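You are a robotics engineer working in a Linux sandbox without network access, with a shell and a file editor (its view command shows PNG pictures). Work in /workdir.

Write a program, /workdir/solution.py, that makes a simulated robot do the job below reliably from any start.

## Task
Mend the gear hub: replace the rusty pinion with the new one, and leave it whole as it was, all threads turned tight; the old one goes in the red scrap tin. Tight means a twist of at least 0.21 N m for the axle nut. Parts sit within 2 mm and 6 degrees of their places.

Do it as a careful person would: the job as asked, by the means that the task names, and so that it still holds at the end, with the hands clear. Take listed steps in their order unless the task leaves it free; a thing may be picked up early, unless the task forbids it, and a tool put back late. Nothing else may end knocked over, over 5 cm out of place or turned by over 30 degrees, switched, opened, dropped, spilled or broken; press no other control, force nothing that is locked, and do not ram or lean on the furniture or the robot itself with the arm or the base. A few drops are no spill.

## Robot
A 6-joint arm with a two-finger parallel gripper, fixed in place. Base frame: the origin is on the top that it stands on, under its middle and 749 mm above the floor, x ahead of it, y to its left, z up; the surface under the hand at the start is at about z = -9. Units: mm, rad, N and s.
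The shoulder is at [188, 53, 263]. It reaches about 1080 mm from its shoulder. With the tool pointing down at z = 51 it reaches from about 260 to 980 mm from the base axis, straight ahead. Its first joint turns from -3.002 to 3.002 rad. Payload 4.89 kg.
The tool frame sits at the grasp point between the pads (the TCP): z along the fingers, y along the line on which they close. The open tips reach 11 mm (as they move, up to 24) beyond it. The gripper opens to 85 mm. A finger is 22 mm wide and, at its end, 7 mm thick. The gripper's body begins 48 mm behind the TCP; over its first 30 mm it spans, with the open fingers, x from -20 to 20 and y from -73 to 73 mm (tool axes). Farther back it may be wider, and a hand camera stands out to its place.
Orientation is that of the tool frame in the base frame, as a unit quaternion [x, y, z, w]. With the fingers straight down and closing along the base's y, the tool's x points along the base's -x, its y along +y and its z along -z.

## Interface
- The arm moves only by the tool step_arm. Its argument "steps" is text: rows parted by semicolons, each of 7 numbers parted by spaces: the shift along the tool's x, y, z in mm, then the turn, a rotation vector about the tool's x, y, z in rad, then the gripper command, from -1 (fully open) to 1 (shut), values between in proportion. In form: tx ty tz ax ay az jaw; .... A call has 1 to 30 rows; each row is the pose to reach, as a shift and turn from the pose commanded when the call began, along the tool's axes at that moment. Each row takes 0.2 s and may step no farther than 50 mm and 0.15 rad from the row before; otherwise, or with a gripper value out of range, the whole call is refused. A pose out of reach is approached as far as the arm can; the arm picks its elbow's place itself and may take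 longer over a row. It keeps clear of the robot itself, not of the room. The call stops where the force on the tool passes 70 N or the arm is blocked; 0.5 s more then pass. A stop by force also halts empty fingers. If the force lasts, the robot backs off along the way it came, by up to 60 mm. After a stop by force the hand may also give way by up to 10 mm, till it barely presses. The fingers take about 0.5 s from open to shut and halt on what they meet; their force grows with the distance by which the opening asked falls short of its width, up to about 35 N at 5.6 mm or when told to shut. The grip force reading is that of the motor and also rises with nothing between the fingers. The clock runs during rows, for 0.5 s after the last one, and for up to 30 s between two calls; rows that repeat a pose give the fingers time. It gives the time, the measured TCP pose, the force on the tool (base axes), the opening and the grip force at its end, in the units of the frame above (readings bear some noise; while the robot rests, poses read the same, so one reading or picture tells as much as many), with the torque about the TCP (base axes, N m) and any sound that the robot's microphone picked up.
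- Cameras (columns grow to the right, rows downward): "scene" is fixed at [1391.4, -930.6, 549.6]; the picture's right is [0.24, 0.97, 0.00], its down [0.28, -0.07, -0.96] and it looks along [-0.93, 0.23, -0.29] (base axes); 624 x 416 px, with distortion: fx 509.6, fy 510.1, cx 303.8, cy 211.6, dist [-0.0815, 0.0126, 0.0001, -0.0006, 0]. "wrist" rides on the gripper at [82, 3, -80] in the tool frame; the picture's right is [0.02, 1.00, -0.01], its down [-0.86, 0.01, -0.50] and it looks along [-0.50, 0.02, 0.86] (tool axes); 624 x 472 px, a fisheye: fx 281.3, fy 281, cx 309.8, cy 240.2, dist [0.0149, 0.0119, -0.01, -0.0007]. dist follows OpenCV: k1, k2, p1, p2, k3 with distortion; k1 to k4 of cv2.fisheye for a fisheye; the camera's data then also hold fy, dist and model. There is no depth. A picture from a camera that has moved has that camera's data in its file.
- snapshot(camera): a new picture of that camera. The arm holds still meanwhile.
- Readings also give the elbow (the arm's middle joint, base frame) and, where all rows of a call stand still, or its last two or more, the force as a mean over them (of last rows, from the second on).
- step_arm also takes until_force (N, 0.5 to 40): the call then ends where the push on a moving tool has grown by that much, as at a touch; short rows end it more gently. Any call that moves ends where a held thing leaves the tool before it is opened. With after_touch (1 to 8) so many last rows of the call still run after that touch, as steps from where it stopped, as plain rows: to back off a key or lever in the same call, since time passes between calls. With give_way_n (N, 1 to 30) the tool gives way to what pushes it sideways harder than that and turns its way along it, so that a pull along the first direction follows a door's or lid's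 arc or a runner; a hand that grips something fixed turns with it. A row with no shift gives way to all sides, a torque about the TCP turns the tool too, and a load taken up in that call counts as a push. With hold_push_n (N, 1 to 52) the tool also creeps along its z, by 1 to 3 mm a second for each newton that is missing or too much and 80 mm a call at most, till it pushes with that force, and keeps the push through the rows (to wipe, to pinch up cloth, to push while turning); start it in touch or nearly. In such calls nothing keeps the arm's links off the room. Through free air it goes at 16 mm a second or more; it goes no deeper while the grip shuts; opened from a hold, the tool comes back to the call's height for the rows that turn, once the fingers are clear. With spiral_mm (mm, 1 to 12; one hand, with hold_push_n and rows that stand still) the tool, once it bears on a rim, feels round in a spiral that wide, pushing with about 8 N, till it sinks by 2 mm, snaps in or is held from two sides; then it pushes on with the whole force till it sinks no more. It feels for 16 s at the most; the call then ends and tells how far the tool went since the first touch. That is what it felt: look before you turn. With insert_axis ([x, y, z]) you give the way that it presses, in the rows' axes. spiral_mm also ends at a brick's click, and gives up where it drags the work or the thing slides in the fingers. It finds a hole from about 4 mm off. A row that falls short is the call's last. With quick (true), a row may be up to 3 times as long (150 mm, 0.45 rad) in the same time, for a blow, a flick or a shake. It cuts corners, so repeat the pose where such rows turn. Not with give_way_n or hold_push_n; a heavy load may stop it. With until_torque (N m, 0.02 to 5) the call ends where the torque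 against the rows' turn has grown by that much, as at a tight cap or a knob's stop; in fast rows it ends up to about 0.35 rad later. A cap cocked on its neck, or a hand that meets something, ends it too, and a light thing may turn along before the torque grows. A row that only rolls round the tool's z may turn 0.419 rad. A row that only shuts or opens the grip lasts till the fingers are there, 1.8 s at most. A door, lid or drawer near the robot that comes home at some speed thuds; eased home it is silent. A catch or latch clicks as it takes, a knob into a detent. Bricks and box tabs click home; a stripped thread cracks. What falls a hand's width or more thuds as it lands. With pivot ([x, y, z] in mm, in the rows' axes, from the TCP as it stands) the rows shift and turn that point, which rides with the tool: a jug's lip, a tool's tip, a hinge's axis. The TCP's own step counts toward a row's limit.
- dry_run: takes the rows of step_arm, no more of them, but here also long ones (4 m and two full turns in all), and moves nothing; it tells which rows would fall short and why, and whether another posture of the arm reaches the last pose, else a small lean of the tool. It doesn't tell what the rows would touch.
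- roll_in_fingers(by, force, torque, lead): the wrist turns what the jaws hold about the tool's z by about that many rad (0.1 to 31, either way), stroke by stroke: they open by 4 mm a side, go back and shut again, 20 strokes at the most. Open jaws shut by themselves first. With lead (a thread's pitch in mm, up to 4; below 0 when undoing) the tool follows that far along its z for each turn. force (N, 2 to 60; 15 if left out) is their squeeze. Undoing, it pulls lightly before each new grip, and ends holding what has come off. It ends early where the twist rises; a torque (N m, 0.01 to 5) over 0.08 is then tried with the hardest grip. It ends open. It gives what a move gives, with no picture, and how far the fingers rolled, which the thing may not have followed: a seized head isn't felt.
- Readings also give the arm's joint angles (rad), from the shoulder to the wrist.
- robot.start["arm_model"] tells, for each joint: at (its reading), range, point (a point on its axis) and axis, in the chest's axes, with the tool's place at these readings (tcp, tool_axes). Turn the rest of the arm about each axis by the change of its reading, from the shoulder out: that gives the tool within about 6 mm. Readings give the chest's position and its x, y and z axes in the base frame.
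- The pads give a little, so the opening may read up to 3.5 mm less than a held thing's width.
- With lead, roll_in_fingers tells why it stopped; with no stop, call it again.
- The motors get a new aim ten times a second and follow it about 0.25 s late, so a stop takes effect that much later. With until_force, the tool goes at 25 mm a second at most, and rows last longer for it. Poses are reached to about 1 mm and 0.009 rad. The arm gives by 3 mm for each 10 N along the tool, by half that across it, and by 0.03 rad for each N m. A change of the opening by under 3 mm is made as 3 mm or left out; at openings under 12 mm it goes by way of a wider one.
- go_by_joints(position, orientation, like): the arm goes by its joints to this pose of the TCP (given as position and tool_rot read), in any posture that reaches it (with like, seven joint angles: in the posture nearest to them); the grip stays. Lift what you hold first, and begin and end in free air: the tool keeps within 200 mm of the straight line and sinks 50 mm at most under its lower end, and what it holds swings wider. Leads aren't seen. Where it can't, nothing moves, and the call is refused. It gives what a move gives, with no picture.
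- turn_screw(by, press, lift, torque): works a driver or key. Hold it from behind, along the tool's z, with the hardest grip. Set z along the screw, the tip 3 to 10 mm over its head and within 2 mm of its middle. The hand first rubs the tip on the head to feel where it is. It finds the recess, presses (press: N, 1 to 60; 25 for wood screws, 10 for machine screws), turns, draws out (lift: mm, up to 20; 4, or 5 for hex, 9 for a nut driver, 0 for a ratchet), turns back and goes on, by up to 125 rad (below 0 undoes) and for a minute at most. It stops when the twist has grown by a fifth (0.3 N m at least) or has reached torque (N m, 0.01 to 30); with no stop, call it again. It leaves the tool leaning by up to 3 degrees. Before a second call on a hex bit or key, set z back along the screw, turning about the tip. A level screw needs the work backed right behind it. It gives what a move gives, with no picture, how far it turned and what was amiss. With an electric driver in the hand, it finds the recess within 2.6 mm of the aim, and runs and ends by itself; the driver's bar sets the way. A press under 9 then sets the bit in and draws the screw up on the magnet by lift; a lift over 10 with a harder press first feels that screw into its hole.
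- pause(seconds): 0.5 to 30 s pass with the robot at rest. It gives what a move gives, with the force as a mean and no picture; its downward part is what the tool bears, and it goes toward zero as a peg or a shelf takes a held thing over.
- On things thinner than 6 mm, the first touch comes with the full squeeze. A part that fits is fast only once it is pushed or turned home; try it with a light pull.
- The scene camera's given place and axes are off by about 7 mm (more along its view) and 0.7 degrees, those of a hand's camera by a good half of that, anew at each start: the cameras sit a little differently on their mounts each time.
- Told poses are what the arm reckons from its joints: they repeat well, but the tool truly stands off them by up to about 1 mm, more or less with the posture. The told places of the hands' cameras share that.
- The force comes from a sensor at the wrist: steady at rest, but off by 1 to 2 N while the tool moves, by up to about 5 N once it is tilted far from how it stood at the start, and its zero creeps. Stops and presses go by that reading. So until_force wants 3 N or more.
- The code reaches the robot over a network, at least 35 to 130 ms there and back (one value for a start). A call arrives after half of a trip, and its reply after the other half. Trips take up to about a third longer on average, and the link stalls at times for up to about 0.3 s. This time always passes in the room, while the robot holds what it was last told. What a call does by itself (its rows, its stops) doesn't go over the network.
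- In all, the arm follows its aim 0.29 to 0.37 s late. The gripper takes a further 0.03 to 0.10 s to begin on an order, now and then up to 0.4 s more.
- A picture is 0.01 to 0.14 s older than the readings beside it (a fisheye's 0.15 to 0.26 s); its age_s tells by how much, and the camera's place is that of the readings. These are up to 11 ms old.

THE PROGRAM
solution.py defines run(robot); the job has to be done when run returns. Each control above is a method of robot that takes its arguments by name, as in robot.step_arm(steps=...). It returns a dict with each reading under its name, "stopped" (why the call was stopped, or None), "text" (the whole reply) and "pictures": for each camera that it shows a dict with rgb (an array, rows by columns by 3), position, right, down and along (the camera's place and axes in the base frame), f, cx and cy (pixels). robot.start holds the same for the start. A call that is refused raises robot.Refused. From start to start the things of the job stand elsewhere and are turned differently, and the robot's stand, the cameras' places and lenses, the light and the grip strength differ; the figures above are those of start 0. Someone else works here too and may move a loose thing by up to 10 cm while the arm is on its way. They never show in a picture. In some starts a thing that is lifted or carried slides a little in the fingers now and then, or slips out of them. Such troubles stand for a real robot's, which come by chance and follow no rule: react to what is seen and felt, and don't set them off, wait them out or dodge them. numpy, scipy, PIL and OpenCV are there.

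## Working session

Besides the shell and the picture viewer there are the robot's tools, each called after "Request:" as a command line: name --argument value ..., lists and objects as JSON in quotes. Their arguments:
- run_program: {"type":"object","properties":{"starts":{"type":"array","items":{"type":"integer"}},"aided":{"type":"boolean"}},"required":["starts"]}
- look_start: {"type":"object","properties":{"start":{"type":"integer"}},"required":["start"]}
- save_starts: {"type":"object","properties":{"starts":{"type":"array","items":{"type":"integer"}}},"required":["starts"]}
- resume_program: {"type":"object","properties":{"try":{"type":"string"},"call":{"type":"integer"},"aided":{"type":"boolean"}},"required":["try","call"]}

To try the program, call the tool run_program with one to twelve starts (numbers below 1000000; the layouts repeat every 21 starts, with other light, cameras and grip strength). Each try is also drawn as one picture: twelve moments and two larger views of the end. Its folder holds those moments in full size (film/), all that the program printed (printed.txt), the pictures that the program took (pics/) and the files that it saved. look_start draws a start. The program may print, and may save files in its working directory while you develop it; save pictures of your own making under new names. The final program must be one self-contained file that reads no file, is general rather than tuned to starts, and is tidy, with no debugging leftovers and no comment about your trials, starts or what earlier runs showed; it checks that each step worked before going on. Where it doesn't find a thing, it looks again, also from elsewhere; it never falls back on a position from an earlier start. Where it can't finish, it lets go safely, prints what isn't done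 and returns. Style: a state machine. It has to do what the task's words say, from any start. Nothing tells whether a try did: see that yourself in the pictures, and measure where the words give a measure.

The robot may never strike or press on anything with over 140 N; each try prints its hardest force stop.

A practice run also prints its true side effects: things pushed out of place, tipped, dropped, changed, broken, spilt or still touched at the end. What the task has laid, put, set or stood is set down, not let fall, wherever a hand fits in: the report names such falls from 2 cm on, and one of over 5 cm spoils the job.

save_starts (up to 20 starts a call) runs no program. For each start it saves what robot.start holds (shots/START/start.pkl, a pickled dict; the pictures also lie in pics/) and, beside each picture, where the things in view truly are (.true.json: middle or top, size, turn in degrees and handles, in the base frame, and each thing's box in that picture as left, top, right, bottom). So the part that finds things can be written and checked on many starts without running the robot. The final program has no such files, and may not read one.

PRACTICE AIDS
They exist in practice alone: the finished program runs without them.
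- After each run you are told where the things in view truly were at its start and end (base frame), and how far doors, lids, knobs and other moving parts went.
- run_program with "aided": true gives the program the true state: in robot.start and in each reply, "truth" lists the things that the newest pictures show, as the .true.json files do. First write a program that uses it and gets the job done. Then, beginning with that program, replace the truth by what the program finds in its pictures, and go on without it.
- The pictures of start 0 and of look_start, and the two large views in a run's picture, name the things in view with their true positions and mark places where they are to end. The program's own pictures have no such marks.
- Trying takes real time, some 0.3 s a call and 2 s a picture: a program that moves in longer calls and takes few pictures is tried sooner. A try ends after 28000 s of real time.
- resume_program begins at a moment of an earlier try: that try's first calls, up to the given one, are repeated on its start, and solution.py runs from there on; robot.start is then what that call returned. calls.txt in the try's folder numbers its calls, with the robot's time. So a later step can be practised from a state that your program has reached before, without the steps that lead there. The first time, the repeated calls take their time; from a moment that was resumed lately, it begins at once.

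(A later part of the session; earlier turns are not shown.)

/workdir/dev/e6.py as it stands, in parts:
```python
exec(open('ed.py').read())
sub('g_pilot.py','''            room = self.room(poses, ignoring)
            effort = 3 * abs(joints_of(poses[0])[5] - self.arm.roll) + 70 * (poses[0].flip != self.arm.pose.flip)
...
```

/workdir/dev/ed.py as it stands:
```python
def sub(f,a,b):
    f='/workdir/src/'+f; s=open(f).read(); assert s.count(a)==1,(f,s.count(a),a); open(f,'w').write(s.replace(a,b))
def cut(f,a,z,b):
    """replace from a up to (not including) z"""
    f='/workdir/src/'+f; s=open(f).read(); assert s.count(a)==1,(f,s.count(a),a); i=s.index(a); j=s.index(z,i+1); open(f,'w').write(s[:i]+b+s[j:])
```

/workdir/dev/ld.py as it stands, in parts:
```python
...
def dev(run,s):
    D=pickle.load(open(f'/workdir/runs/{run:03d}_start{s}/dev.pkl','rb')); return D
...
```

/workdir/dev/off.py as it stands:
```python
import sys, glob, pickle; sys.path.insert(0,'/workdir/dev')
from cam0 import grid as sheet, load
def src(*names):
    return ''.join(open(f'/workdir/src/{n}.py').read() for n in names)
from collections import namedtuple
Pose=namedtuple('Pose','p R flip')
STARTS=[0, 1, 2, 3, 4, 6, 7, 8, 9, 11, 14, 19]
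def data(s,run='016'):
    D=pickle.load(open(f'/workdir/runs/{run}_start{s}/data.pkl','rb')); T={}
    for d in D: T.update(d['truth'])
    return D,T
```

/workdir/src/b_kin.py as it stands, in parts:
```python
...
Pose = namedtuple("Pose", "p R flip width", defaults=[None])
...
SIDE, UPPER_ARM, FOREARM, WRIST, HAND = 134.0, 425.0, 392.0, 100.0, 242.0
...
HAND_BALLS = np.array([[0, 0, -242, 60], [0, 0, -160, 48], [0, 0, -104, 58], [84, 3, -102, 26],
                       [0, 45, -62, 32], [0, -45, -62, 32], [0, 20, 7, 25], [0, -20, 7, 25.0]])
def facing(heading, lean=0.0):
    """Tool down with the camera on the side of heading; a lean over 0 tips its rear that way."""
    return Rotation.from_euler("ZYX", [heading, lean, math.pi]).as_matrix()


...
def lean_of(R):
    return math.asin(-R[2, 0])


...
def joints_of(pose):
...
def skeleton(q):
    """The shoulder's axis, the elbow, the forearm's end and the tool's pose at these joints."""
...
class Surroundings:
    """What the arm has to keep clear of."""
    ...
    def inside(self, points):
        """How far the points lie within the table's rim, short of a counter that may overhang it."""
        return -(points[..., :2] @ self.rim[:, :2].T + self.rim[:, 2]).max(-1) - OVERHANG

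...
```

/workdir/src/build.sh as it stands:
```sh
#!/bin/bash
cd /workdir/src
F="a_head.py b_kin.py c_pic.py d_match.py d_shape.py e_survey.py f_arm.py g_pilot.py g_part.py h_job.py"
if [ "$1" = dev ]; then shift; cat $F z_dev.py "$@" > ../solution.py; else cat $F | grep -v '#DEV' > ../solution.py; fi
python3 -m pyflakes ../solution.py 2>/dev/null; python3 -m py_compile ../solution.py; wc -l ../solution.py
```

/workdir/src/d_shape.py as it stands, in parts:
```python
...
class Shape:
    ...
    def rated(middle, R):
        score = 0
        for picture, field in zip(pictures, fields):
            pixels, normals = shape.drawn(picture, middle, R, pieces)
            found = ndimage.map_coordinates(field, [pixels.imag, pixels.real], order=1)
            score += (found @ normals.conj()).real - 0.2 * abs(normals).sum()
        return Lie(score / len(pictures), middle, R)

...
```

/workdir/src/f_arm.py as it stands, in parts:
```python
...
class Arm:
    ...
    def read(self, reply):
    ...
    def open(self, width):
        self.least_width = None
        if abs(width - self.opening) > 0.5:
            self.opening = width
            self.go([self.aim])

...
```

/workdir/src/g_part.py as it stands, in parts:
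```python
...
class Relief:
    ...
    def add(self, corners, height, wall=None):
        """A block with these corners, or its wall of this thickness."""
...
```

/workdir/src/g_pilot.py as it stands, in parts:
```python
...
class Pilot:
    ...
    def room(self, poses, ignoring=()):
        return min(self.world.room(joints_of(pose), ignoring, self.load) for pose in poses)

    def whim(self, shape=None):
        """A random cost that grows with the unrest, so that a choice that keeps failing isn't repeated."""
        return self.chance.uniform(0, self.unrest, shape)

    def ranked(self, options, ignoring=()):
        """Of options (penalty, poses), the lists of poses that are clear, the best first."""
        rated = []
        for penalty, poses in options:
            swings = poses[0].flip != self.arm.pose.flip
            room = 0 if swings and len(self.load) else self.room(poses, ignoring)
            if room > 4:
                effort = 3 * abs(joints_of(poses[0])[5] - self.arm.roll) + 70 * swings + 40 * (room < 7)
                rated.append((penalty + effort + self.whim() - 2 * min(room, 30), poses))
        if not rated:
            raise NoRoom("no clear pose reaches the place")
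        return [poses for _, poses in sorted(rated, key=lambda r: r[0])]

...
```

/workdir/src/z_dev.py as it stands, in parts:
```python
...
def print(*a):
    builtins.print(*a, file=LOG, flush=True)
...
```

```bash
cd /workdir && ls runs | tail -12; grep -n -i "blocked" runs/036_start1110/log.txt | cut -c1-400; cat src/z_dev.py; cat dev/ld.py
```

```text
035_start1043
035_start1048
035_start1110
035_start160
036_start1012
036_start1016
036_start1017
036_start1030
036_start1043
036_start1048
036_start1110
036_start160
351:    . 610 n24  p[374.3 331.9 121.1] e[0. 0. 0.] r0 h-169 F[2.7, 2.3, -1.7] T0.25 w72.0 q6 -0.37 row 21: the arm was blocked; the commanded pose is
393:    . 703 n30  p[385.9 315.9 137.5] e[0. 0. 0.] r0 h156 F[3.0, 0.0, -1.4] T0.16 w72.8 q6 -0.21 row 30: the arm was blocked (hand on something out


import pickle, traceback, builtins
LOG = open('log.txt', 'w')
def print(*a):
    builtins.print(*a, file=LOG, flush=True)
np.set_printoptions(suppress=True, precision=2, linewidth=220)
DEV = dict(pics=[], state='', truth={}, seen=[], n=0)
NAMES = {'nut': 'axle nut', 'sprocket': 'sprocket', 'carrier': 'sprocket carrier', 'shell': 'hub shell', 'gear ring': 'gear ring', 'rusty pinion': 'rusty pinion', 'new pinion': 'new pinion'}
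def dev_move(a, n, options):
    r = a.reply
    o = options if isinstance(options, str) else ','.join(k[:7] + '=%s' % v for k, v in options.items() if k != 'insert_axis')
    print('    . %.0f n%d %s p%s e%s r%.0f h%.0f F%s T%s w%s q6 %.2f %s' % (r['clock'], n, o, a.pose.p, (a.pose.p - a.aim.p).round(1), 1000 * Rotation.from_matrix(a.pose.R @ a.aim.R.T).magnitude(), math.degrees(wrap(heading_of(a.pose.R))), r['wrist_force'], r['torque'][2], r['width'], a.roll, (r['stopped'] or '').replace('stopped in ', '').replace('the force on the tool changed by as much as', 'force')[:50] + (' SHORT ' + r['text'][r['text'].find('out of reach'):][:200] if 'out of reach' in r['text'] else '')), *[l for l in r['text'].split('\n') if l.startswith(('sound', 'heard', 'the tool went'))])
def dev_picture(a, picture, reply):
    t = reply.get('truth') or []
    if isinstance(t, dict): t = t.get('things', t)
    t = {x['name']: x for x in t}
    DEV['truth'] = t
    DEV['pics'].append(dict(state=DEV['state'], cam={k: v for k, v in picture.lens.items() if k != 'rgb'}, png=cv2.imencode('.png', picture.lens['rgb'])[1], hand=tuple(a.pose), w=a.width, mount=a.mount.copy(), truth=t))
    job = DEV['job']
    if job.hold:
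        DEV['pics'][-1]['held'] = (job.part.name, job.held_foot())
        x = t.get(NAMES[job.part.name])
        if x: print('  true in hand', a.pose.R.T @ (at_height(x['centre'], x['foot_top_z'][0]) - job.held_foot()), 'tilt', x['tilt'], 'yaw', x['yaw'])
def dev_state(job, state):
    DEV['job'] = job
    DEV['state'] = state.__name__ + (' ' + job.part.name if job.plan else '')
    print('==', DEV['state'])
def dev_seen(job, picture, rims, foot, seen):
    DEV['seen'].append((len(DEV['pics']) - 1, [tuple(r) for r in rims], foot.copy(), tuple(seen)))
    near = [(apart(x['centre'], seen.foot), n, x) for n, x in DEV['truth'].items() if 'centre' in x and 'yaw' in x]
    near = [(n, (seen.foot - at_height(x['centre'], x['foot_top_z'][0])).round(1).tolist(), x['yaw'], x['tilt']) for d, n, x in near if d < 8 and abs(x['foot_top_z'][0] - seen.foot[2]) < 6]
    print('  seen %.2f' % seen.score, 'moved', (seen.foot - foot)[:2], 'phase %.1f' % math.degrees(seen.phase), 'pic', len(DEV['pics']) - 1, near)
def dev_lie(job, place, lie):
    x = DEV['truth'].get(NAMES[job.part.name])
    DEV['seen'].append(('lie', job.part.name, len(DEV['pics']) - 4, place, tuple(lie)))
    print('  LIE %.2f' % lie.score, (lie.middle - job.hub).round(), 'tilt %.0f' % math.degrees(math.acos(lie.R[2, 2])), 'pic', len(DEV['pics']) - 4, *(('true', (x['centre'] - job.hub).round(), x['tilt']) if x else ()))
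def run(robot):
    job = Job(robot)
    try:
        job.run()
    except Exception:
        print(traceback.format_exc())
    builtins.print('left', [(p.name, g) for p, g in job.plan][:2], 'clock', job.arm.reply['clock'])
    pickle.dump(dict(pics=DEV['pics'], seen=DEV['seen'], scale=job.scale, hub=job.hub, grey=job.grey, world=dict(job.pilot.world.__dict__), trays=job.trays, holder=job.holder), open('dev.pkl', 'wb'))
exec(open('/workdir/dev/off.py').read())
exec(src('a_head','b_kin','c_pic','d_match','d_shape','e_survey','f_arm','g_pilot','g_part','h_job'))
np.set_printoptions(suppress=True, precision=2, linewidth=220)
def dev(run,s):
    D=pickle.load(open(f'/workdir/runs/{run:03d}_start{s}/dev.pkl','rb')); return D
def pic(D,i):
    d=D['pics'][i]; c=dict(d['cam']); c['rgb']=cv2.imdecode(d['png'],1)
    return Picture(c,Pose(*d['hand']),d['w']).correct(d['mount'])
def tfoot(D,i,name):
    x=D['pics'][i]['truth'][name]; return at_height(x['centre'],x['foot_top_z'][0])
def save(im,out='/tmp/v.png'):
    cv2.imwrite(out,np.uint8(np.clip(im,0,255))[...,::-1])
```

```bash
cd /workdir && sed -n '340,356p;385,398p' runs/036_start1110/log.txt | cut -c1-260; grep -n -i "blocked" runs/036_start1110/calls.txt | cut -c1-100; grep -o -i "blocked.\{0,300\}" runs/036_start1110/calls.txt | head; ls runs/036_start1110
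```

```text
    . 591 n1  p[410.  379.   41.9] e[-0.2 -0.5  0.3] r4 h-60 F[2.1, -2.1, 0.6] T0.07 w84.0 q6 -2.05 
    . 592 n1  p[410.9 379.7  41.7] e[ 0.4 -0.3  0.3] r6 h-60 F[1.9, -2.3, 0.7] T0.03 w84.0 q6 -2.06 
    . 595 n12 until_f=5 p[401.3 395.2  25.3] e[-0.2 -0.5 -0.4] r6 h-60 F[2.2, -2.4, 0.7] T0.06 w84.0 q6 -2.01 
    . 596 n1  p[401.4 395.3  26.6] e[-0.1 -0.4  0.3] r4 h-60 F[2.2, -2.4, 0.6] T0.05 w84.0 q6 -2.00 
    . 598 n1  p[401.4 395.3  26.6] e[-0.1 -0.4  0.3] r3 h-60 F[2.0, -2.4, 0.6] T0.02 w72.0 q6 -2.01 
== lift gear ring
    . 602 n14 until_f=20 p[410.5 379.3  88.3] e[-0.4 -0.2 -0.5] r2 h-60 F[2.2, -1.9, -1.4] T0.08 w72.0 q6 -2.06 
== park gear ring
    . 604 n8  p[313.9 366.9 153.2] e[0.1 0.1 1.1] r4 h-30 F[0.6, -0.3, -1.9] T-0.03 w72.0 q6 -1.96 
  true in hand [-0.67  0.09 15.89] tilt 131 yaw -113.0
detail 0.03
    . 610 n24  p[374.3 331.9 121.1] e[0. 0. 0.] r0 h-169 F[2.7, 2.3, -1.7] T0.25 w72.0 q6 -0.37 row 21: the arm was blocked; the commanded pose is
park: the arm met something on its way
== back_off gear ring
== park gear ring
    . 613 n11  p[435.5 396.5 152.7] e[0.  0.2 0.6] r5 h-120 F[0.1, -0.5, -1.6] T-0.02 w71.6 q6 -0.48 
  true in hand [-1.48 -0.14 17.34] tilt 133 yaw 157.0
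    . 687 n12 until_f=5 p[397.2 381.3  25.7] e[-0.  -0.  -0.2] r8 h-60 F[2.0, -2.3, 0.9] T0.04 w83.2 q6 -2.05 
    . 689 n1  p[397.3 381.2  25.7] e[ 0.1 -0.1 -0.2] r6 h-60 F[2.3, -2.6, 1.3] T0.07 w72.8 q6 -2.05 
== lift gear ring
    . 693 n14 until_f=20 p[407.2 364.9  88.6] e[ 0.5 -0.1  0.2] r5 h-60 F[2.1, -2.3, -1.3] T0.04 w72.8 q6 -2.10 
== park gear ring
    . 696 n10  p[299.9 322.9 182.8] e[0.5 0.1 0.7] r2 h0 F[0.6, -0.3, -1.7] T-0.03 w72.8 q6 -2.55 
  true in hand [-0.9  -0.17 20.73] tilt 131 yaw 73.0
detail 0.03
    . 703 n30  p[385.9 315.9 137.5] e[0. 0. 0.] r0 h156 F[3.0, 0.0, -1.4] T0.16 w72.8 q6 -0.21 row 30: the arm was blocked (hand on something out
park: the arm met something on its way
== back_off gear ring
== park gear ring
    . 707 n13  p[431.7 242.5 152.9] e[-0.1 -0.5  0.8] r6 h120 F[0.3, 0.0, -1.8] T-0.02 w72.8 q6 1.32 
  true in hand [ 0.2   0.31 20.86] tilt 131 yaw -167.0
calls.txt
dev.pkl
film
film.png
log.txt
pics
printed.txt
solution.py
```

```bash
cd /workdir/dev && cat > t1.py <<'E'
exec(open('ld.py').read())
D=dev(36,1110)
w=Surroundings(); w.__dict__.update(D['world'])
print(D['hub'], w.rim.round(2))
for p,h in (([374.3,331.9,121.1],-169),([385.9,315.9,137.5],156)):
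  for lean in (-1.0,-1.2,-1.4):
    P=Pose(np.array(p),facing(math.radians(h),lean),1)
    q=joints_of(P); l,e,end,t=skeleton(q)
    hand=t.p+HAND_BALLS[:,:3]@t.R.T
    print(lean,q.round(2),w.room(q),hand[0].round(),w.inside(hand[:3]).round(), (end+SIDE*l).round())
E
python3 t1.py; cd ..; grep -n -A3 -B1 "^ *[0-9]*.* 6\(09\|10\)\.[0-9]" runs/036_start1110/calls.txt | cut -c1-200 | head
```

```text
[144.27 465.74  -9.91] [[   -0.      -1.    -261.  ]
 [   -0.71     0.71  -803.51]
 [    0.71    -0.71  -486.96]
 [    0.43    -0.9   -319.67]
 [   -1.       0.    -180.  ]
 [   -1.       0.02  -183.2 ]
 [    1.      -0.    -649.4 ]
 [    0.81     0.58  -863.95]
 [    0.99     0.11  -686.09]
 [    0.       1.    -985.73]
 [    0.12     0.99 -1005.49]
 [    0.75     0.66  -877.5 ]
 [    0.71     0.71  -910.49]
 [    1.       0.03  -649.64]
 [    1.       0.03  -649.15]]
-1.0 [0.41 0.68 1.6  1.3  1.39 0.12] 37.094568740775514 [574. 371. 252.] [  8.  76. 123.] [524. 349. 335.]
-1.2 [0.4  0.8  1.48 1.09 1.37 0.08] 6.0 [596. 375. 209.] [-14.  62. 113.] [562. 360. 302.]
-1.4 [0.4  0.93 1.36 0.89 1.37 0.04] 6.0 [608. 377. 162.] [-26.  53. 108.] [592. 371. 261.]
-1.0 [0.19 0.53 1.85 1.47 1.07 0.36] 54.130703822415214 [572. 233. 268.] [ 15.  77. 119.] [511. 222. 347.]
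-1.2 [0.16 0.64 1.76 1.26 1.03 0.23] 10.101686468800523 [592. 224. 225.] [ -5.  64. 111.] [550. 217. 316.]
-1.4 [0.15 0.76 1.66 1.05 1.01 0.11] 6.0 [604. 219. 179.] [-17.  56. 106.] [584. 216. 277.]
335-335 604.4 s snapshot
336:336 610.2 s step_arm
337-337 613.3 s step_arm
338-338 613.6 s snapshot
339-339 620.6 s step_arm
```

```bash
cd /workdir/dev && python3 - <<'E'
exec(open('ed.py').read())
sub('g_pilot.py','''                effort = 3 * abs(joints_of(poses[0])[5] - self.arm.roll) + 70 * swings + 40 * (room < 7)
                rated.append((penalty + effort + self.whim() - 2 * min(room, 30), poses))''','''                effort = 3 * abs(joints_of(poses[0])[5] - self.arm.roll) + 70 * swings
                risk = (room < 7) * (440 if abs(lean_of(poses[-1].R)) > 0.85 else 40)
                rated.append((penalty + effort + risk + self.whim() - 2 * min(room, 30), poses))''')
E
cd ../src; cat c_pic.py d_match.py d_shape.py e_survey.py
```

```text
class Picture:
    """A picture with the pose and lens of its camera, and the hand as it stood."""

    def __init__(self, data, hand=None, opening=85.0):
        self.rgb = data["rgb"].astype(np.float32)
        self.lens = data
        self.hand, self.opening = hand, opening
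        self.place = self.told_place = np.array(data["position"], float)
        self.axes = self.told_axes = np.column_stack([data["right"], data["down"], data["along"]])

    def correct(self, mount):
        """Apply a shift and turn (tool axes) of the camera on its bracket."""
        R = self.hand.R
        self.place = self.told_place + R @ mount[:3]
        self.axes = R @ Rotation.from_rotvec(mount[3:]).as_matrix() @ R.T @ self.told_axes
        return self

    def project(self, points):
        x, y, z = np.moveaxis((points - self.place) @ self.axes, -1, 0)
        k = self.lens["dist"]
        r = np.hypot(x, y) + 1e-6
        t = np.arctan2(r, z)
        if self.lens["model"] == "fisheye":
            t2 = t * t
            bent = np.where(t < 1.1, t * (1 + t2 * (k[0] + t2 * (k[1] + t2 * (k[2] + t2 * k[3])))), 9)
        else:
            a = np.tan(np.minimum(t, 0.8))
            bent = np.where(t < 0.8, a * (1 + a * a * (k[0] + a * a * k[1])), 9)
        return np.stack([self.lens["f"] * x * bent / r + self.lens["cx"],
                         self.lens["fy"] * y * bent / r + self.lens["cy"]], -1)

    def colours(self, points):
        """Colours at a two-dimensional array of points."""
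        uv = self.project(points).astype(np.float32)
        return cv2.remap(self.rgb, uv, None, cv2.INTER_CUBIC, borderMode=cv2.BORDER_REPLICATE).clip(0, 255)

    def shows(self, points):
        """Which points lie in the frame and not behind the hand."""
        uv = self.project(points)
        seen = ((uv > 1) & (uv < np.array(self.rgb.shape[1::-1]) - 2)).all(-1)
        if self.hand is None:
            return seen
        eye = self.hand.R.T @ (self.place - self.hand.p)
        dx, dy, dz = np.moveaxis((points - self.place) @ self.hand.R, -1, 0)
        for face in (-13, 13):
            t = (face - eye[0]) / np.minimum(dx, -1e-3)
            out = abs(eye[1] + t * dy) - self.opening / 2
            back = tip_length(self.opening) - (eye[2] + t * dz)
            finger = (back > -5) & (out > -5 - np.maximum(0, back - 35)) & (out < 14 + 0.5 * back)
            seen &= ~finger & (eye[2] + t * dz > -42)
        return seen


def level_grid(middle, half, cell):
    """Points of a level square; rows run along y, columns along x."""
    steps = np.arange(-round(half / cell), round(half / cell) + 1) * cell
    x, y = np.meshgrid(steps, steps)
    return np.dstack([x, y, 0 * x]) + middle


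def mosaic(pictures, grid):
    """The median colour that the pictures give each point; black where none shows it."""
    seen = np.array([p.shows(grid) for p in pictures])
    layers = np.sort(np.where(seen[..., None], [p.colours(grid) for p in pictures], np.inf), axis=0)
    count = seen.sum(0)[None, ..., None]
    low, high = (np.take_along_axis(layers, k, 0)[0] for k in (np.maximum(count - 1, 0) // 2, count // 2))
    return np.where(count[0] > 0, (low + high) / 2, 0).astype(np.float32)


Rim = namedtuple("Rim", "height radius teeth depth", defaults=(0, 0.0))
Sighting = namedtuple("Sighting", "score foot phase scale")


def by_score(found):
    return found.score


def edges_of(shade, cell):
    """The edges in a blurred image: doubled direction, of length 1 on the locally strongest edge."""
    along_y, along_x = np.gradient(shade, cell, axis=(0, 1))
    energy = (along_x ** 2 + along_y ** 2).sum(-1)
    strongest = cv2.GaussianBlur(ndimage.maximum_filter(energy, round(1.6 / cell) * 2 + 1), (0, 0), 0.5 / cell)
    return ((along_x + 1j * along_y) ** 2).sum(-1) / (strongest + 0.02)


def edge_field(picture, middle, half, cell):
    """The edges that the picture shows on a level square."""
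    grid = level_grid(middle, half, cell)
    return edges_of(cv2.GaussianBlur(np.sqrt(picture.colours(grid) + 30), (0, 0), 0.55 / cell), cell) * picture.shows(grid)


def outline(rim, phase, scale):
    """Points of a rim as complex numbers, and their doubled normals."""
    angle = np.linspace(0, 2 * math.pi, 216, endpoint=False)
    radius = rim.radius + np.interp(abs(wrap(rim.teeth * angle)), [0.6, 2.2], [rim.depth, -rim.depth])
    points = scale * radius * np.exp(1j * (angle + phase))
    tangent = np.roll(points, -1) - np.roll(points, 1)
    return points, -(tangent / abs(tangent)) ** 2


def match(picture, rims, foot, reach, scales, taken=()):
    """The best place for an upright part with these rims, within reach of foot and off the taken posts."""
    cell = 0.8
    half = reach + max(scales) * max(r.radius + r.depth for r in rims) + 2
    teeth = max(r.teeth for r in rims)
    fields = [edge_field(picture, foot + UP * r.height * np.mean(scales), half, cell) for r in rims]
    grid = level_grid(foot, half, cell)
    outside = np.linalg.norm(grid - foot, axis=-1) > reach
    for other, radius, _ in taken:
        outside |= np.linalg.norm((grid - other)[..., :2], axis=-1) < radius
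    peaks = []
    for scale in scales:
        for phase in np.arange(6) * math.pi / (3 * teeth) if teeth else [0.0]:
            total = 0
            for rim, field in zip(rims, fields):
                points, normals = outline(rim, phase, scale / cell)
                n = math.ceil(abs(points).max())
                kernel = np.zeros((2 * n + 1, 2 * n + 1), np.complex64)
                np.add.at(kernel, (points.imag.round().astype(int) + n, points.real.round().astype(int) + n), normals)
                total += sum(cv2.filter2D(np.float32(f(field)), -1, f(kernel)) for f in (np.real, np.imag))
            total[outside] = -np.inf
            best = np.unravel_index(total.argmax(), total.shape)
            peaks.append(Sighting(total[best], grid[best], phase, scale))
    return refine(picture, rims, max(peaks, key=by_score), len(scales) > 1)


def refine(picture, rims, rough, free_scale):
    """Slide, turn and, if allowed, grow the rims until they lie on the edges."""
    cell = 0.3
    fields = [edge_field(picture, rough.foot + UP * r.height * rough.scale, 1.05 * rough.scale * r.radius + 5, cell)
              for r in rims]

    def varied(v):
        return rough.foot + [v[0], v[1], 0], rough.phase + 0.05 * v[2], rough.scale + 0.03 * v[3] * free_scale

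    def misfit(v):
        fits = []
        for rim, field in zip(rims, fields):
            points, normals = outline(rim, *varied(v)[1:])
            at = np.array([points.imag + v[1], points.real + v[0]]) / cell + len(field) // 2
            fits.append((ndimage.map_coordinates(field, at, order=1) * normals.conj()).real.mean())
        return -np.mean(fits)

    simplex = np.vstack([np.zeros(4), 0.4 * np.eye(4)])
    best = minimize(misfit, np.zeros(4), method="Nelder-Mead",
                    options=dict(initial_simplex=simplex, xatol=np.inf, fatol=1e-4))
    return Sighting(-best.fun, *varied(best.x))


def calibrate(pictures, rim, top):
    """From views of one level circle near top: the camera's mount, the circle's middle and its scale."""
    mount, scales, reach = np.zeros(6), np.arange(0.88, 1.25, 0.05), 25
    flat = [rim._replace(height=0)]
    compass = np.array([unit(k * math.pi / 2) for k in range(4)])
    for _ in range(2):
        views = []
        for picture in pictures:
            seen = match(picture.correct(mount), flat, top, reach, scales)
            if seen.score > 0.4:
                rays = seen.foot + seen.scale * rim.radius * compass - picture.place
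                views.append((picture, rays @ picture.axes, np.linalg.norm(rays[0]) / 1500))

        def misses(v):
            out = [v[:3] / 4, v[3:6] / 0.008]
            for picture, rays, blur in views:
                rays = rays @ picture.correct(v[:6]).axes.T
                hits = picture.place + rays * (v[8] - picture.place[2]) / rays[:, 2:]
                out.append((np.linalg.norm(hits - v[6:9], axis=1) - v[9] * rim.radius) / blur)
            return np.concatenate(out)

        if len(views) < 0.7 * len(pictures):
            return None
        fit = least_squares(misses, np.r_[mount, top, np.mean(scales)], loss="soft_l1", x_scale="jac")
        mount, top, scale = fit.x[:6], fit.x[6:9], fit.x[9]
        scales, reach = [scale - 0.01, scale + 0.01], 4
    print(len(views), np.percentile(abs(fit.fun[6:]),[50,90,100]).round(2))  #DEV
    return (mount, top, scale) if np.percentile(abs(fit.fun), 80) < 3 else None


Tier = namedtuple("Tier", "bottom top radius teeth depth", defaults=(0, 0.0))
Lie = namedtuple("Lie", "score middle R")


def oriented_edges(picture, blur):
    """The edges of the whole picture, pixel by pixel."""
    return edges_of(cv2.GaussianBlur(np.sqrt(picture.rgb + 30), (0, 0), blur), 0.55 / blur).astype(np.complex64)


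class Shape:
    """A part as a stack of round tiers with a bore, about its middle and with its axis along z."""

    def __init__(self, tiers, bores, scale):
        height = max(tier.top for tier in tiers)
        self.scale, self.teeth = scale, tiers[0].teeth
        self.tiers = scale * (np.array(tiers)[:, :3] - [height / 2, height / 2, 0])
        self.radius = self.tiers[:, 2].max()
        self.waist = self.tiers[self.tiers[:, 2] == self.radius, :2].mean()
        self.rims = [Rim(z - height / 2, *tier[2:]) for tier in tiers for z in tier[:2]
                     if not any(other.bottom <= z <= other.top and other.radius > tier.radius for other in tiers)]
        self.rims += [Rim(-height / 2, bores[0]), Rim(height / 2, bores[1])]
        self.smooth, self.toothed = self.rim_pieces(False), self.rim_pieces(True)

    def rim_pieces(self, toothed):
        """The rims cut into short pieces: their middles and their runs."""
        middles, runs = [], []
        for rim in self.rims:
            flat = outline(rim._replace(depth=rim.depth * toothed), 0, self.scale)[0]
            flat = flat[::1 if toothed and rim.teeth else 4 if toothed else 8]
            loop = np.c_[flat.real, flat.imag, np.full(len(flat), rim.height * self.scale)]
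            runs.append(np.roll(loop, -1, axis=0) - loop)
            middles.append(loop + runs[-1] / 2)
        bottom, top, radius = self.tiers[0]
        for tooth, z in product(range(self.teeth), np.linspace(bottom, top, 9)[1::2]):
            middles.append((radius + 0.5) * unit(2 * math.pi * (tooth + 0.2) / self.teeth) + z * UP)
            runs.append((top - bottom) / 6 * UP)
        return np.vstack(middles), np.vstack(runs)

    def depth(self, tilt):
        """How far the part reaches below its middle at this tilt."""
        return (self.tiers[:, 2:] * abs(math.sin(tilt)) - self.tiers[:, :2] * math.cos(tilt)).max()

    def drawn(self, picture, middle, R, pieces):
        """The pieces of rims and flanks that the picture shows: their pixels, and doubled normals as long as they."""
        points, runs = pieces
        eye = R.T @ (picture.place - middle)
        for (bottom, top, radius), side in product(self.tiers, (1, -1)):
            if math.hypot(*eye[:2]) > radius:
                flank = radius * unit(bearing(eye) + side * math.acos(radius / math.hypot(*eye[:2])))
                points = np.vstack([points, flank + np.outer(np.linspace(bottom, top, 9)[1::2], UP)])
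                runs = np.vstack([runs] + [(top - bottom) / 4 * UP] * 4)
        rays = eye - points
        nearest = -(points * rays)[:, :2].sum(1) / ((rays * rays)[:, :2].sum(1) + 1e-9)
        shown = picture.shows(middle + points @ R.T)
        for bottom, top, radius in self.tiers + [0.05, -0.05, -0.3]:
            enter, leave = np.sort(([[bottom], [top]] - points[:, 2]) / (rays[:, 2] + 1e-9), axis=0).clip(0, 1)
            shown &= (enter == leave) | (np.hypot(*(points + nearest.clip(enter, leave)[:, None] * rays).T[:2]) > radius)
        a, b = (picture.project(middle + (points + end * runs)[shown] @ R.T) @ [1, 1j] for end in (-0.5, 0.5))
        girth = 2 * math.pi * self.radius * picture.lens["f"] / np.linalg.norm(eye)
        return (a + b) / 2, -(b - a) ** 2 / (abs(b - a) + 1e-9) / girth


def rough_lies(pictures, fields, shape, places):
    """For each of many tilts, the best of these places for the part's lowest point."""
    lies = []
    for tilt in np.radians([0, 10, 20, 32, 45, 60, 75, 90, 105, 122, 138, 150, 160, 170, 180]):
        middles = places + shape.depth(tilt) * UP
        shifts = [(p.project(middles) - p.project(middles.mean(0))).round().astype(int) for p in pictures]
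        for heading in np.linspace(0, 2 * math.pi, max(1, round(32 * math.sin(tilt))), endpoint=False):
            R, scores = Rotation.from_euler("ZY", [heading, tilt]).as_matrix(), 0
            for picture, field, shift in zip(pictures, fields, shifts):
                pixels, normals = shape.drawn(picture, middles.mean(0), R, shape.smooth)
                first = (pixels.imag.round() * field.shape[1] + pixels.real.round()).astype(int)
                found = field.take(first + (shift @ [1, field.shape[1]])[:, None], mode="clip")
                scores += (found @ normals.conj().astype(np.complex64)).real - 0.2 * abs(normals).sum()
            lies.append(Lie(scores.max(), middles[scores.argmax()], R))
    return lies


def fit_lie(pictures, fields, shape, rough, pieces, stride, rounds):
    """Shift and turn the part, in ever shorter strides, until its edges lie on those of the pictures."""
    def rated(middle, R):
        score = 0
        for picture, field in zip(pictures, fields):
            pixels, normals = shape.drawn(picture, middle, R, pieces)
            found = ndimage.map_coordinates(field, [pixels.imag, pixels.real], order=1)
            score += (found @ normals.conj()).real - 0.2 * abs(normals).sum()
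        return Lie(score / len(pictures), middle, R)

    best = rated(rough.middle, rough.R)
    for _ in range(rounds):
        before = best
        for move in np.vstack([np.eye(6), -np.eye(6)]) * stride:
            moved = rated(best.middle + move[:3], best.R @ Rotation.from_rotvec(1.5 * move[3:] / shape.radius).as_matrix())
            best = max(best, moved, key=by_score)
        stride /= 2 if best is before else 1
    return best


def find_lie(pictures, shape, place, reach, floors, taken=()):
    """How the part lies, within reach of place, on one of the floors and with its middle off the taken points."""
    blur = shape.radius / 12
    coarse = [oriented_edges(picture, max(2 if shape.teeth else 1.2, blur)) for picture in pictures]
    fine = [oriented_edges(picture, 0.8) for picture in pictures]
    places = level_grid(at_height(place, 0), reach, max(1.2, blur)).reshape(-1, 3)
    places = places[np.linalg.norm(places - at_height(place, 0), axis=1) <= reach]
    lies = [lie for floor in floors for lie in rough_lies(pictures, coarse, shape, places + floor * UP)]
    distinct = []
    for lie in sorted(lies, key=by_score, reverse=True):
        if all(np.linalg.norm(lie.middle - point) > 10 for point in taken) and len(distinct) < 10:
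            if all(lie.R[:, 2] @ other.R[:, 2] < 0.93 or np.linalg.norm(lie.middle - other.middle) > 8 for other in distinct):
                distinct.append(lie)

    def fit(lie):
        lie = fit_lie(pictures, coarse, shape, lie, shape.smooth, blur, 8)
        turns = [rolled(lie, angle) for angle in np.arange(6) * math.pi / 3 / shape.teeth] if shape.teeth else [lie]
        lie = max((fit_lie(pictures, fine, shape, turn, shape.toothed, 0.5, 1) for turn in turns), key=by_score)
        return fit_lie(pictures, fine, shape, lie, shape.toothed, 0.5, 10)

    fitted = [fit(lie) for lie in distinct]
    _, middle, R = max(fitted, key=by_score)
    fitted.append(fit(Lie(0, middle + 2 * shape.waist * R[:, 2], R * [1, -1, -1])))
    print('lies', [(round(l.score, 2), round(math.degrees(math.acos(l.R[2, 2])))) for l in sorted(fitted, key=by_score, reverse=True)[:6]].__repr__().replace('np.float64', ''))  #DEV
    return max(fitted, key=by_score)


def tinted(image, grey, colour):
    """Which pixels have this colour, judged against the table's grey."""
    r, g, b = np.moveaxis((image + 8) / (grey + 8), -1, 0)
    return {"blue": (b > 1.45 * r) & (b > 1.2 * g),
            "red": (r > 1.75 * g) & (r * b > 1.4 * g * g),
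            "green": (g > 1.2 * r) & (g > 1.22 * b),
            "rust": (r > 1.55 * b) & (r > 1.35 * g) & (r < 2.05 * g),
            "brass": (r > 1.8 * b) & (g > 1.5 * b) & (r > g)}[colour].astype(np.float32)


def disc_mean(mask, radius):
    n = 2 * round(radius) + 1
    disc = cv2.getStructuringElement(cv2.MORPH_ELLIPSE, (n, n)).astype(np.float32)
    return cv2.filter2D(mask, -1, disc / disc.sum())


def patchiness(mask, radius):
    """High in the middle of a patch of this radius that has nothing like it around."""
    around = (2.25 * disc_mean(mask, 1.95 * radius) - disc_mean(mask, 1.3 * radius)) / 1.25
    return disc_mean(mask, radius) - 3 * around


def find_nut(pictures, middle, half):
    """Roughly where a brass nut stands high over a blue holder, or None."""
    cell = 4.0
    low, high = (level_grid(at_height(middle, z), half, cell) for z in (8, 112))
    base, crown = mosaic(pictures, low), mosaic(pictures, high)
    grey = np.median(base[base.any(-1)], axis=0)
    score = (patchiness(tinted(base, grey, "blue"), 85 / cell).clip(0)
             * patchiness(tinted(crown, grey, "brass"), 16 / cell).clip(0))
    print('nut score %.2f' % score.max())  #DEV
    return high.reshape(-1, 3)[score.argmax()] if score.max() > 0.02 else None


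def find_tray(pictures, middle, half, grey, colour):
    """The corners of the tin or the dish on the level plane through middle, or None."""
    cell = 3.0
    grid = level_grid(middle, half, cell)
    mask = cv2.morphologyEx(tinted(mosaic(pictures, grid), grey, colour), cv2.MORPH_OPEN, np.ones((3, 3)))
    score = patchiness(mask, 62 / cell)
    print(colour, 'score %.2f' % score.max())  #DEV
    if score.max() < {"red": 0.25, "green": 0.05}[colour]:
        return None
    points = grid[mask > 0]
    points = points[np.linalg.norm(points - grid.reshape(-1, 3)[score.argmax()], axis=1) < 85]
    return cv2.boxPoints(cv2.minAreaRect(np.float32(points[:, :2])))


def holder_outline(pictures, middle, grey):
    """The corners of the holder's blue plate, from its middle."""
    grid = level_grid(middle, 105, 2.0)
    mask = cv2.morphologyEx(tinted(mosaic(pictures, grid), grey, "blue"), cv2.MORPH_OPEN, np.ones((3, 3)))
    points = np.vstack([grid[mask > 0] - middle, [55 * unit(k) for k in range(7)]])
    return cv2.boxPoints(cv2.minAreaRect(np.float32(points[np.linalg.norm(points, axis=1) < 105, :2])))


def bare_table(pictures, hub):
    """A grid on the table and, for each point, how far the even, empty top reaches around it."""
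    cell = 2.5
    grid = level_grid(hub, 520, cell)
    shade = cv2.GaussianBlur(np.log(mosaic(pictures, grid) + 8), (0, 0), 1.5)
    slopes = np.array(np.gradient(shade, cell, axis=(0, 1)))
    light = np.linalg.norm(slopes.mean(-1), axis=0)
    hue = np.linalg.norm(slopes - slopes.mean(-1, keepdims=True), axis=(0, 3))
    labels = ndimage.label(ndimage.binary_opening(light + 3 * hue < 0.011, iterations=6))[0]
    beside = labels[(abs(np.linalg.norm(grid - hub, axis=-1) - 125) < 10) & (labels > 0)]
    even = np.isin(labels, np.flatnonzero(np.bincount(beside) > 0.1 * len(beside)))
    return grid, ndimage.distance_transform_edt(np.pad(even, 1))[1:-1, 1:-1] * cell


def table_rim(points):
    """The sides of the outline round these points and the robot's plate, as lines with outward normals."""
    plate = list(product(*(STAND_PLATE[:, :2] + [[-OVERHANG], [OVERHANG]]).T))
    return ConvexHull(np.vstack([points[:, :2], plate])).equations


def is_bare(picture, spot, radius, held, girth):
    """Whether the picture shows only even table within radius of spot, beside a thing of this girth at held."""
    grid = level_grid(spot, radius + 8, 1.0)
    shade = np.log(picture.colours(grid) + 20)
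    detail = np.linalg.norm(cv2.GaussianBlur(shade, (0, 0), 1) - cv2.GaussianBlur(shade, (0, 0), 3), axis=-1)
    rays = grid - picture.place
    beside = np.linalg.norm(np.cross(rays, held - picture.place), axis=-1) > girth * np.linalg.norm(rays, axis=-1)
    print('detail', detail[beside & picture.shows(grid) & (np.linalg.norm(grid - spot, axis=-1) < radius)].max(initial=0).round(2))  #DEV
    return (detail[beside & picture.shows(grid) & (np.linalg.norm(grid - spot, axis=-1) < radius)] < 0.25).all()


def changed_places(before, after, hub, taken):
    """Where things have come or gone between two like sets of pictures, off the taken posts; the plainest first."""
    grid = level_grid(hub + 10 * UP, 560, 2.0)
    gaps = []
    for old, new in zip(before, after):
        gap = cv2.GaussianBlur(np.log((new.colours(grid) + 20) / (old.colours(grid) + 20)), (0, 0), 1.0)
        shown = old.shows(grid) & new.shows(grid)
        gap = np.linalg.norm(gap - np.median(gap[shown], axis=0), axis=-1)
        gaps.append(cv2.GaussianBlur(gap * shown, (0, 0), 1.5))
    change = np.sort(gaps, axis=0)[len(gaps) // 2]
    for foot, radius, _ in taken:
        change[np.linalg.norm((grid - foot)[..., :2], axis=-1) < radius + 12] = 0
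    labels, count = ndimage.label(change > 0.16)
    index = np.arange(count) + 1
    weights = ndimage.sum(change - 0.16, labels, index)
    return [at_height(np.average(grid[labels == k], 0, change[labels == k] - 0.16), hub[2])
            for k in index[np.argsort(-weights)][:4] if weights[k - 1] > 1]


def standing_points(picture, others, table):
    """Points well above the table and the area of each, from the picture's patches as two others see them."""
    a, b = np.meshgrid(np.linspace(-1.05, 1.05, 280), np.linspace(-0.8, 0.7, 200))
    t = np.hypot(a, b)
    rays = np.dstack([a * np.sin(t) / t, b * np.sin(t) / t, np.cos(t)]) @ picture.axes.T

    def patches(view, points):
        grey = view.colours(points).mean(-1)
        mean = cv2.blur(grey, (7, 7))
        return grey, mean, np.sqrt(abs(cv2.blur(grey * grey, (7, 7)) - mean ** 2) + 1)

    grey, mean, spread = patches(picture, picture.place + 500 * rays)
    ranges = 1 / np.linspace(1 / 1400, 1 / 170, 64)
    likeness = np.ones((len(ranges), *grey.shape), np.float32)
    for layer, distance in zip(likeness, ranges):
        for other in others:
            g, m, s = patches(other, picture.place + distance * rays)
            np.minimum(layer, (cv2.blur(grey * g, (7, 7)) - mean * m) / (spread * s), out=layer)
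    best = likeness.argmax(0)
    rival = np.where(abs(np.arange(len(ranges))[:, None, None] - best) > 2, likeness, -1).max(0)
    points = picture.place + ranges[best][..., None] * rays
    sure = (likeness.max(0) > np.maximum(0.75, rival + 0.15)) & (spread > 6) & (ranges[best] < 850)
    for view in [picture, *others]:
        sure &= view.shows(points)
    sure &= points[..., 2] > table + 45
    return np.c_[points[sure], (0.0075 * ranges[best][sure]) ** 2]


def leaflet_face(points, hub):
    """Points all over the leaflet, a board that leans back by 30 degrees, from some points on it."""
    slope, width, height = math.tan(math.pi / 6), 420, 265
    x, y, h = (points - hub).T

    def board(angle):
        depth = x * math.cos(angle) + y * math.sin(angle) - slope * h
        votes, bins = np.histogram(depth, np.arange(-300, 700, 4))
        foot = bins[ndimage.gaussian_filter1d(votes * 1.0, 1.5).argmax()] + 2
        return np.exp(-((depth - foot) / 8) ** 2).sum(), angle, foot, abs(depth - foot) < 8

    _, angle, foot, on = max(map(board, np.radians(np.arange(360))), key=lambda b: b[0])
    along = unit(angle + math.pi / 2)
    places = np.sort((points[on] - hub) @ along)
    places = max(np.split(places, np.flatnonzero(np.diff(places) > 120) + 1), key=len)
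    print('leaflet', len(places), np.degrees(angle) - 90, foot, places[[0, -1]].round())  #DEV
    if len(places) < 60:
        return np.zeros((0, 3))
    away = np.sign(places.mean())
    near = np.percentile(places * away, 1) - 10
    return np.array([hub + (foot + slope * z) * unit(angle) + away * (near + w) * along + z * UP
                     for z in np.linspace(0, height, 18) for w in np.linspace(0, width, 24)])


def obstacles(pictures, hub):
    """A search tree of points that fill the leaflet and whatever else stands tall around the hub."""
    found = np.vstack([standing_points(pictures[k - 1], [pictures[k - 2], pictures[k]], hub[2])
                       for k in range(len(pictures))])
    cells, index = np.unique((found[:, :3] / 8).round() * 8, axis=0, return_inverse=True)
    area = np.bincount(index.ravel(), found[:, 3])
    backing = np.array([area[near].sum() for near in KDTree(cells).query_ball_point(cells, 25)])
    foreign = (to_stand(cells) > 30) & (np.linalg.norm((cells - hub)[:, :2], axis=1) > 90)
    beyond_arm = np.linalg.norm((cells - COLUMN)[:, :2], axis=1) > 280
    tops = np.vstack([leaflet_face(cells[foreign & (backing > 100)], hub), cells[foreign & beyond_arm & (backing > 400)]])
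    filled = [at_height(top, z) for top in tops for z in np.arange(top[2], hub[2], -20)]
    return KDTree(filled) if filled else None
```

```bash
cd /workdir/src; cat g_part.py; ./build.sh; cd ..; grep -n "DEV\|dev_" solution.py; awk 'length>120{print FILENAME": "FNR": "length}' solution.py; python3 - <<'E'
import ast,re
s=open('/workdir/solution.py').read(); t=ast.parse(s)
names=set()
for n in ast.walk(t):
    if isinstance(n,(ast.FunctionDef,ast.ClassDef)): names.add(n.name)
    elif isinstance(n,ast.Name) and isinstance(n.ctx,ast.Store): names.add(n.id)
    elif isinstance(n,ast.Attribute) and isinstance(n.ctx,ast.Store): names.add(n.attr)
    elif isinstance(n,ast.alias): names.add(n.asname or n.name)
    elif isinstance(n,ast.arg): names.add(n.arg)
print([n for n in names if len(re.findall(r'\b'+n+r'\b',s))<2])
import builtins
loads={n.id for n in ast.walk(t) if isinstance(n,ast.Name) and isinstance(n.ctx,ast.Load)}
print([n for n in loads-names if not hasattr(builtins,n)])
E
```

```text
# Nominal sizes in mm, to be multiplied by the measured scale. seat: the height of the part's foot over
# the table when fitted; mouth: that at which it can first touch on its way there. From its foot count
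# tips, where the fingertips take its width, and ledge, the face under the opened fingertips.
Size = namedtuple("Size", "seat mouth height radius width tips ledge")
Kind = namedtuple("Kind", "size rims tiers bores")
NUT = Kind(Size(101, 121, 12.3, 15.5, 29.4, 3.5, 0), [Rim(12.3, 15.17), Rim(12.3, 4.7)],
           [Tier(0, 12.3, 15.1)], (4.7, 4.7))
SPROCKET = Kind(Size(90, 103, 11, 37, 33.6, 5, 3.3), [Rim(3, 34.2, 18, 2.4)],
                [Tier(0, 3, 34.2, 18, 2.4), Tier(3, 11, 16.8)], (10.8, 10.8))
CARRIER = Kind(Size(75, 121, 26, 22, 20.4, 17.3, 15.5), [Rim(15, 21.8), Rim(26, 10.2), Rim(26, 4.8)],
               [Tier(0, 7, 14.3), Tier(7, 15, 21.8), Tier(15, 26, 10.2)], (4.8, 4.8))
SHELL = Kind(Size(30, 66, 52, 45, 44.8, 40, 36), [Rim(32, 44.9), Rim(52, 14.8), Rim(51.5, 22.3)],
             [Tier(0, 35.5, 36.8), Tier(1, 3.5, 44.9), Tier(29.5, 32, 44.9), Tier(35.5, 52, 22.3)], (34, 14.8))
RING = Kind(Size(37, 106, 37, 33.5, 28.8, 25, 22.3), [Rim(22, 32.9), Rim(37, 14.4), Rim(37, 4.8)],
            [Tier(0, 22.3, 32.9), Tier(22.3, 37, 14.4)], (29.5, 4.8))
PINION = Kind(Size(37, 53, 16, 10, 19.4, 4.6, 0), [Rim(16, 9.2, 12, 1.0), Rim(16, 3.0)],
              [Tier(0, 16, 9.2, 12, 0.7)], (3, 3))
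BARE_PLATE = [Rim(37, 32.9), Rim(30, 39.9)]
AXLE_TOP, HOLDER_TOP, SEAT_CIRCLE = 121.0, 16.5, 19.8
TRAY_FLOOR, TRAY_WALLS = 4.0, {"green": 12.0, "red": 29.0}

HAND_DEPTH = [25, 38, 55, 95, 110], [11, 14, 20, 20, 42]  # half sizes, by the distance behind the fingertips
FINGER_THICKNESS = [0, 20, 38, 55, 72], [7, 12, 24, 31, 60]


class Part:
    """One loose part: its sizes, where it rests and how it is turned."""

    def __init__(self, name, kind, scale, on_hub=True):
        self.name, self.kind, self.on_hub = name, kind, on_hub
        self.size = Size(*scale * np.array(kind.size))
        self.shape = Shape(kind.tiers, kind.bores, scale)
        self.period = 2 * math.pi / max(1, self.shape.teeth)
        self.tall = kind in (RING, SHELL)
        self.rest = self.size.seat
        self.foot, self.axis = None, UP
        self.turn = self.home = 0.0

    @property
    def middle(self):
        return self.foot + self.shape.depth(tilt_of(self.axis)) * UP

    @property
    def post(self):
        return self.foot, self.size.radius, self.size.height

    def gape(self, width=None):
        return min(85, (width or self.size.width) + (8 if self.kind is PINION else 11))

    def note_phase(self, phase):
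        """Correct its turn by the direction in which a tooth was seen."""
        if self.shape.teeth:
            self.turn += wrap(phase - self.turn, self.period)

    def tilt(self, heading):
        """How far its axis is tipped towards this heading."""
        return math.atan2(self.axis @ unit(heading), self.axis[2])

    def hit_by(self, points):
        along = (points - self.middle) @ self.axis
        out = np.linalg.norm(np.cross(points - self.middle, self.axis), axis=1)
        hollow = (along < self.shape.tiers[0, 1]) & (out < self.kind.bores[0] * self.shape.scale + 2.5)
        return any(((along > bottom - 1.5) & (along < top + 1.5) & (out < radius + 1) & ~hollow).any()
                   for bottom, top, radius in self.shape.tiers)

    def grips(self):
        """Its tiers as (bottom, top, width, aside); one too wide for the fingers is taken by its wall."""
        bore = self.kind.bores[0] * self.shape.scale
        for (bottom, top, radius), tier in zip(self.shape.tiers, self.kind.tiers):
            if tier.radius < 40:
                yield bottom, top, 2 * radius + 1.5 * tier.depth, 0
            else:
                yield from ((bottom, top, radius - bore + 2, side * (radius + bore - 2) / 2) for side in (1, -1))


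class Relief:
    """The heights of the known things around a place on the table, by the square millimetre."""

    def __init__(self, middle):
        self.corner = middle - [300, 300, 0]
        self.heights = np.zeros((600, 600))

    def add(self, corners, height, wall=None):
        """A block with these corners, or its wall of this thickness."""
        mask = np.zeros(self.heights.shape, np.uint8)
        outlines = [np.round(np.array(corners)[:, :2] - self.corner[:2]).astype(np.int32)]
        cv2.polylines(mask, outlines, True, 1, wall or 3)
        if not wall:
            cv2.fillPoly(mask, outlines, 1)
        np.maximum(self.heights, mask * float(height), out=self.heights)

    def add_post(self, foot, radius, height):
        self.add([foot + radius * unit(k * math.pi / 12) for k in range(24)], foot[2] + height - self.corner[2])

    def clearance(self, points):
        columns, rows, heights = (points - self.corner).T
        return (heights - self.heights[rows.clip(0, 599).astype(int), columns.clip(0, 599).astype(int)]).min()


def hand_points(width, gape):
    """Points all over the hand as it closes from gape to width, from between the fingertips in the tool's axes."""
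    points = list(product((60, 85, 105), (-22, 0, 22), [-100]))
    for back in np.r_[0:60:4, 60:170:10]:
        half = np.interp(back, *HAND_DEPTH)
        outer = min(gape / 2 + np.interp(back, *FINGER_THICKNESS), 64 + gape / 9)
        sides = np.linspace(width / 2 + 1.5 if back < 55 else 0, outer, 4)
        points += product(np.linspace(-half, half, 5), np.r_[sides, -sides], [-back])
    return np.array(points)


def odd_grasps(part, headings, relief):
    """Ways to take a part however it lies, as (penalty, fingertips, R, width); the best let it be stood upright."""
    for bottom, top, width, aside in part.grips():
        hand = hand_points(width, part.gape(width))
        contact = part.middle + np.outer(np.linspace(bottom, top, 9), part.axis)
        for heading, lean in product(headings, np.linspace(-1.2, 1, 16)):
            R = facing(heading, lean)
            if abs(R[:, 1] @ part.axis) > 0.2:
                continue
            choices = []
            for across, deep in product(range(-9, 10, 3), range(-3, 10, 3)):
                tips = contact[4] + R @ [across, aside, deep]
                x, _, z = ((contact - tips) @ R).T
                covered = np.mean((abs(x) < 9.5) & (z < -1.5)) * (top - bottom)
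                if covered >= min(4.5, top - bottom):
                    choices.append((abs(across) / 3 - min(deep, 6) / 3 - min(covered, 12), tips))
            for flaw, tips in sorted(choices, key=lambda choice: choice[0]):
                points = tips + hand @ R.T
                if relief.clearance(points) > 2 and not part.hit_by(points):
                    upright = wrap(lean - part.tilt(heading))
                    short = max(0, upright - 0.8, -upright - (1.2 if part.tall else 0.8))
                    flaw += 15 * abs(lean) + 15 * abs(upright) + (400 if part.tall else 120) * short
                    yield 120 + flaw, tips, R, width
                    break


def face_grasps(part, headings, relief):
    """Ways to take a pinion or nut that lies on its side by its faces, to get it out of a tight place."""
    hand = hand_points(part.size.height, part.gape(part.size.height))
    for heading, lean, higher in product(headings, np.linspace(-1, 0.75, 8), (0, 3)):
        R = facing(heading, lean)
        tips = part.middle + 4 * R[:, 2] + higher * UP
        if len(part.kind.tiers) == 1 and abs(R[:, 1] @ part.axis) > 0.95 and relief.clearance(tips + hand @ R.T) > 1:
            yield 400 + 15 * abs(lean) + higher, tips, R, part.size.height


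1849 ../solution.py
solution.py: 305: 123
solution.py: 451: 121
solution.py: 488: 123
solution.py: 505: 126
solution.py: 683: 122
solution.py: 764: 124
solution.py: 842: 127
solution.py: 910: 125
solution.py: 1190: 122
solution.py: 1326: 123
solution.py: 1534: 122
[]
['trouble']
```

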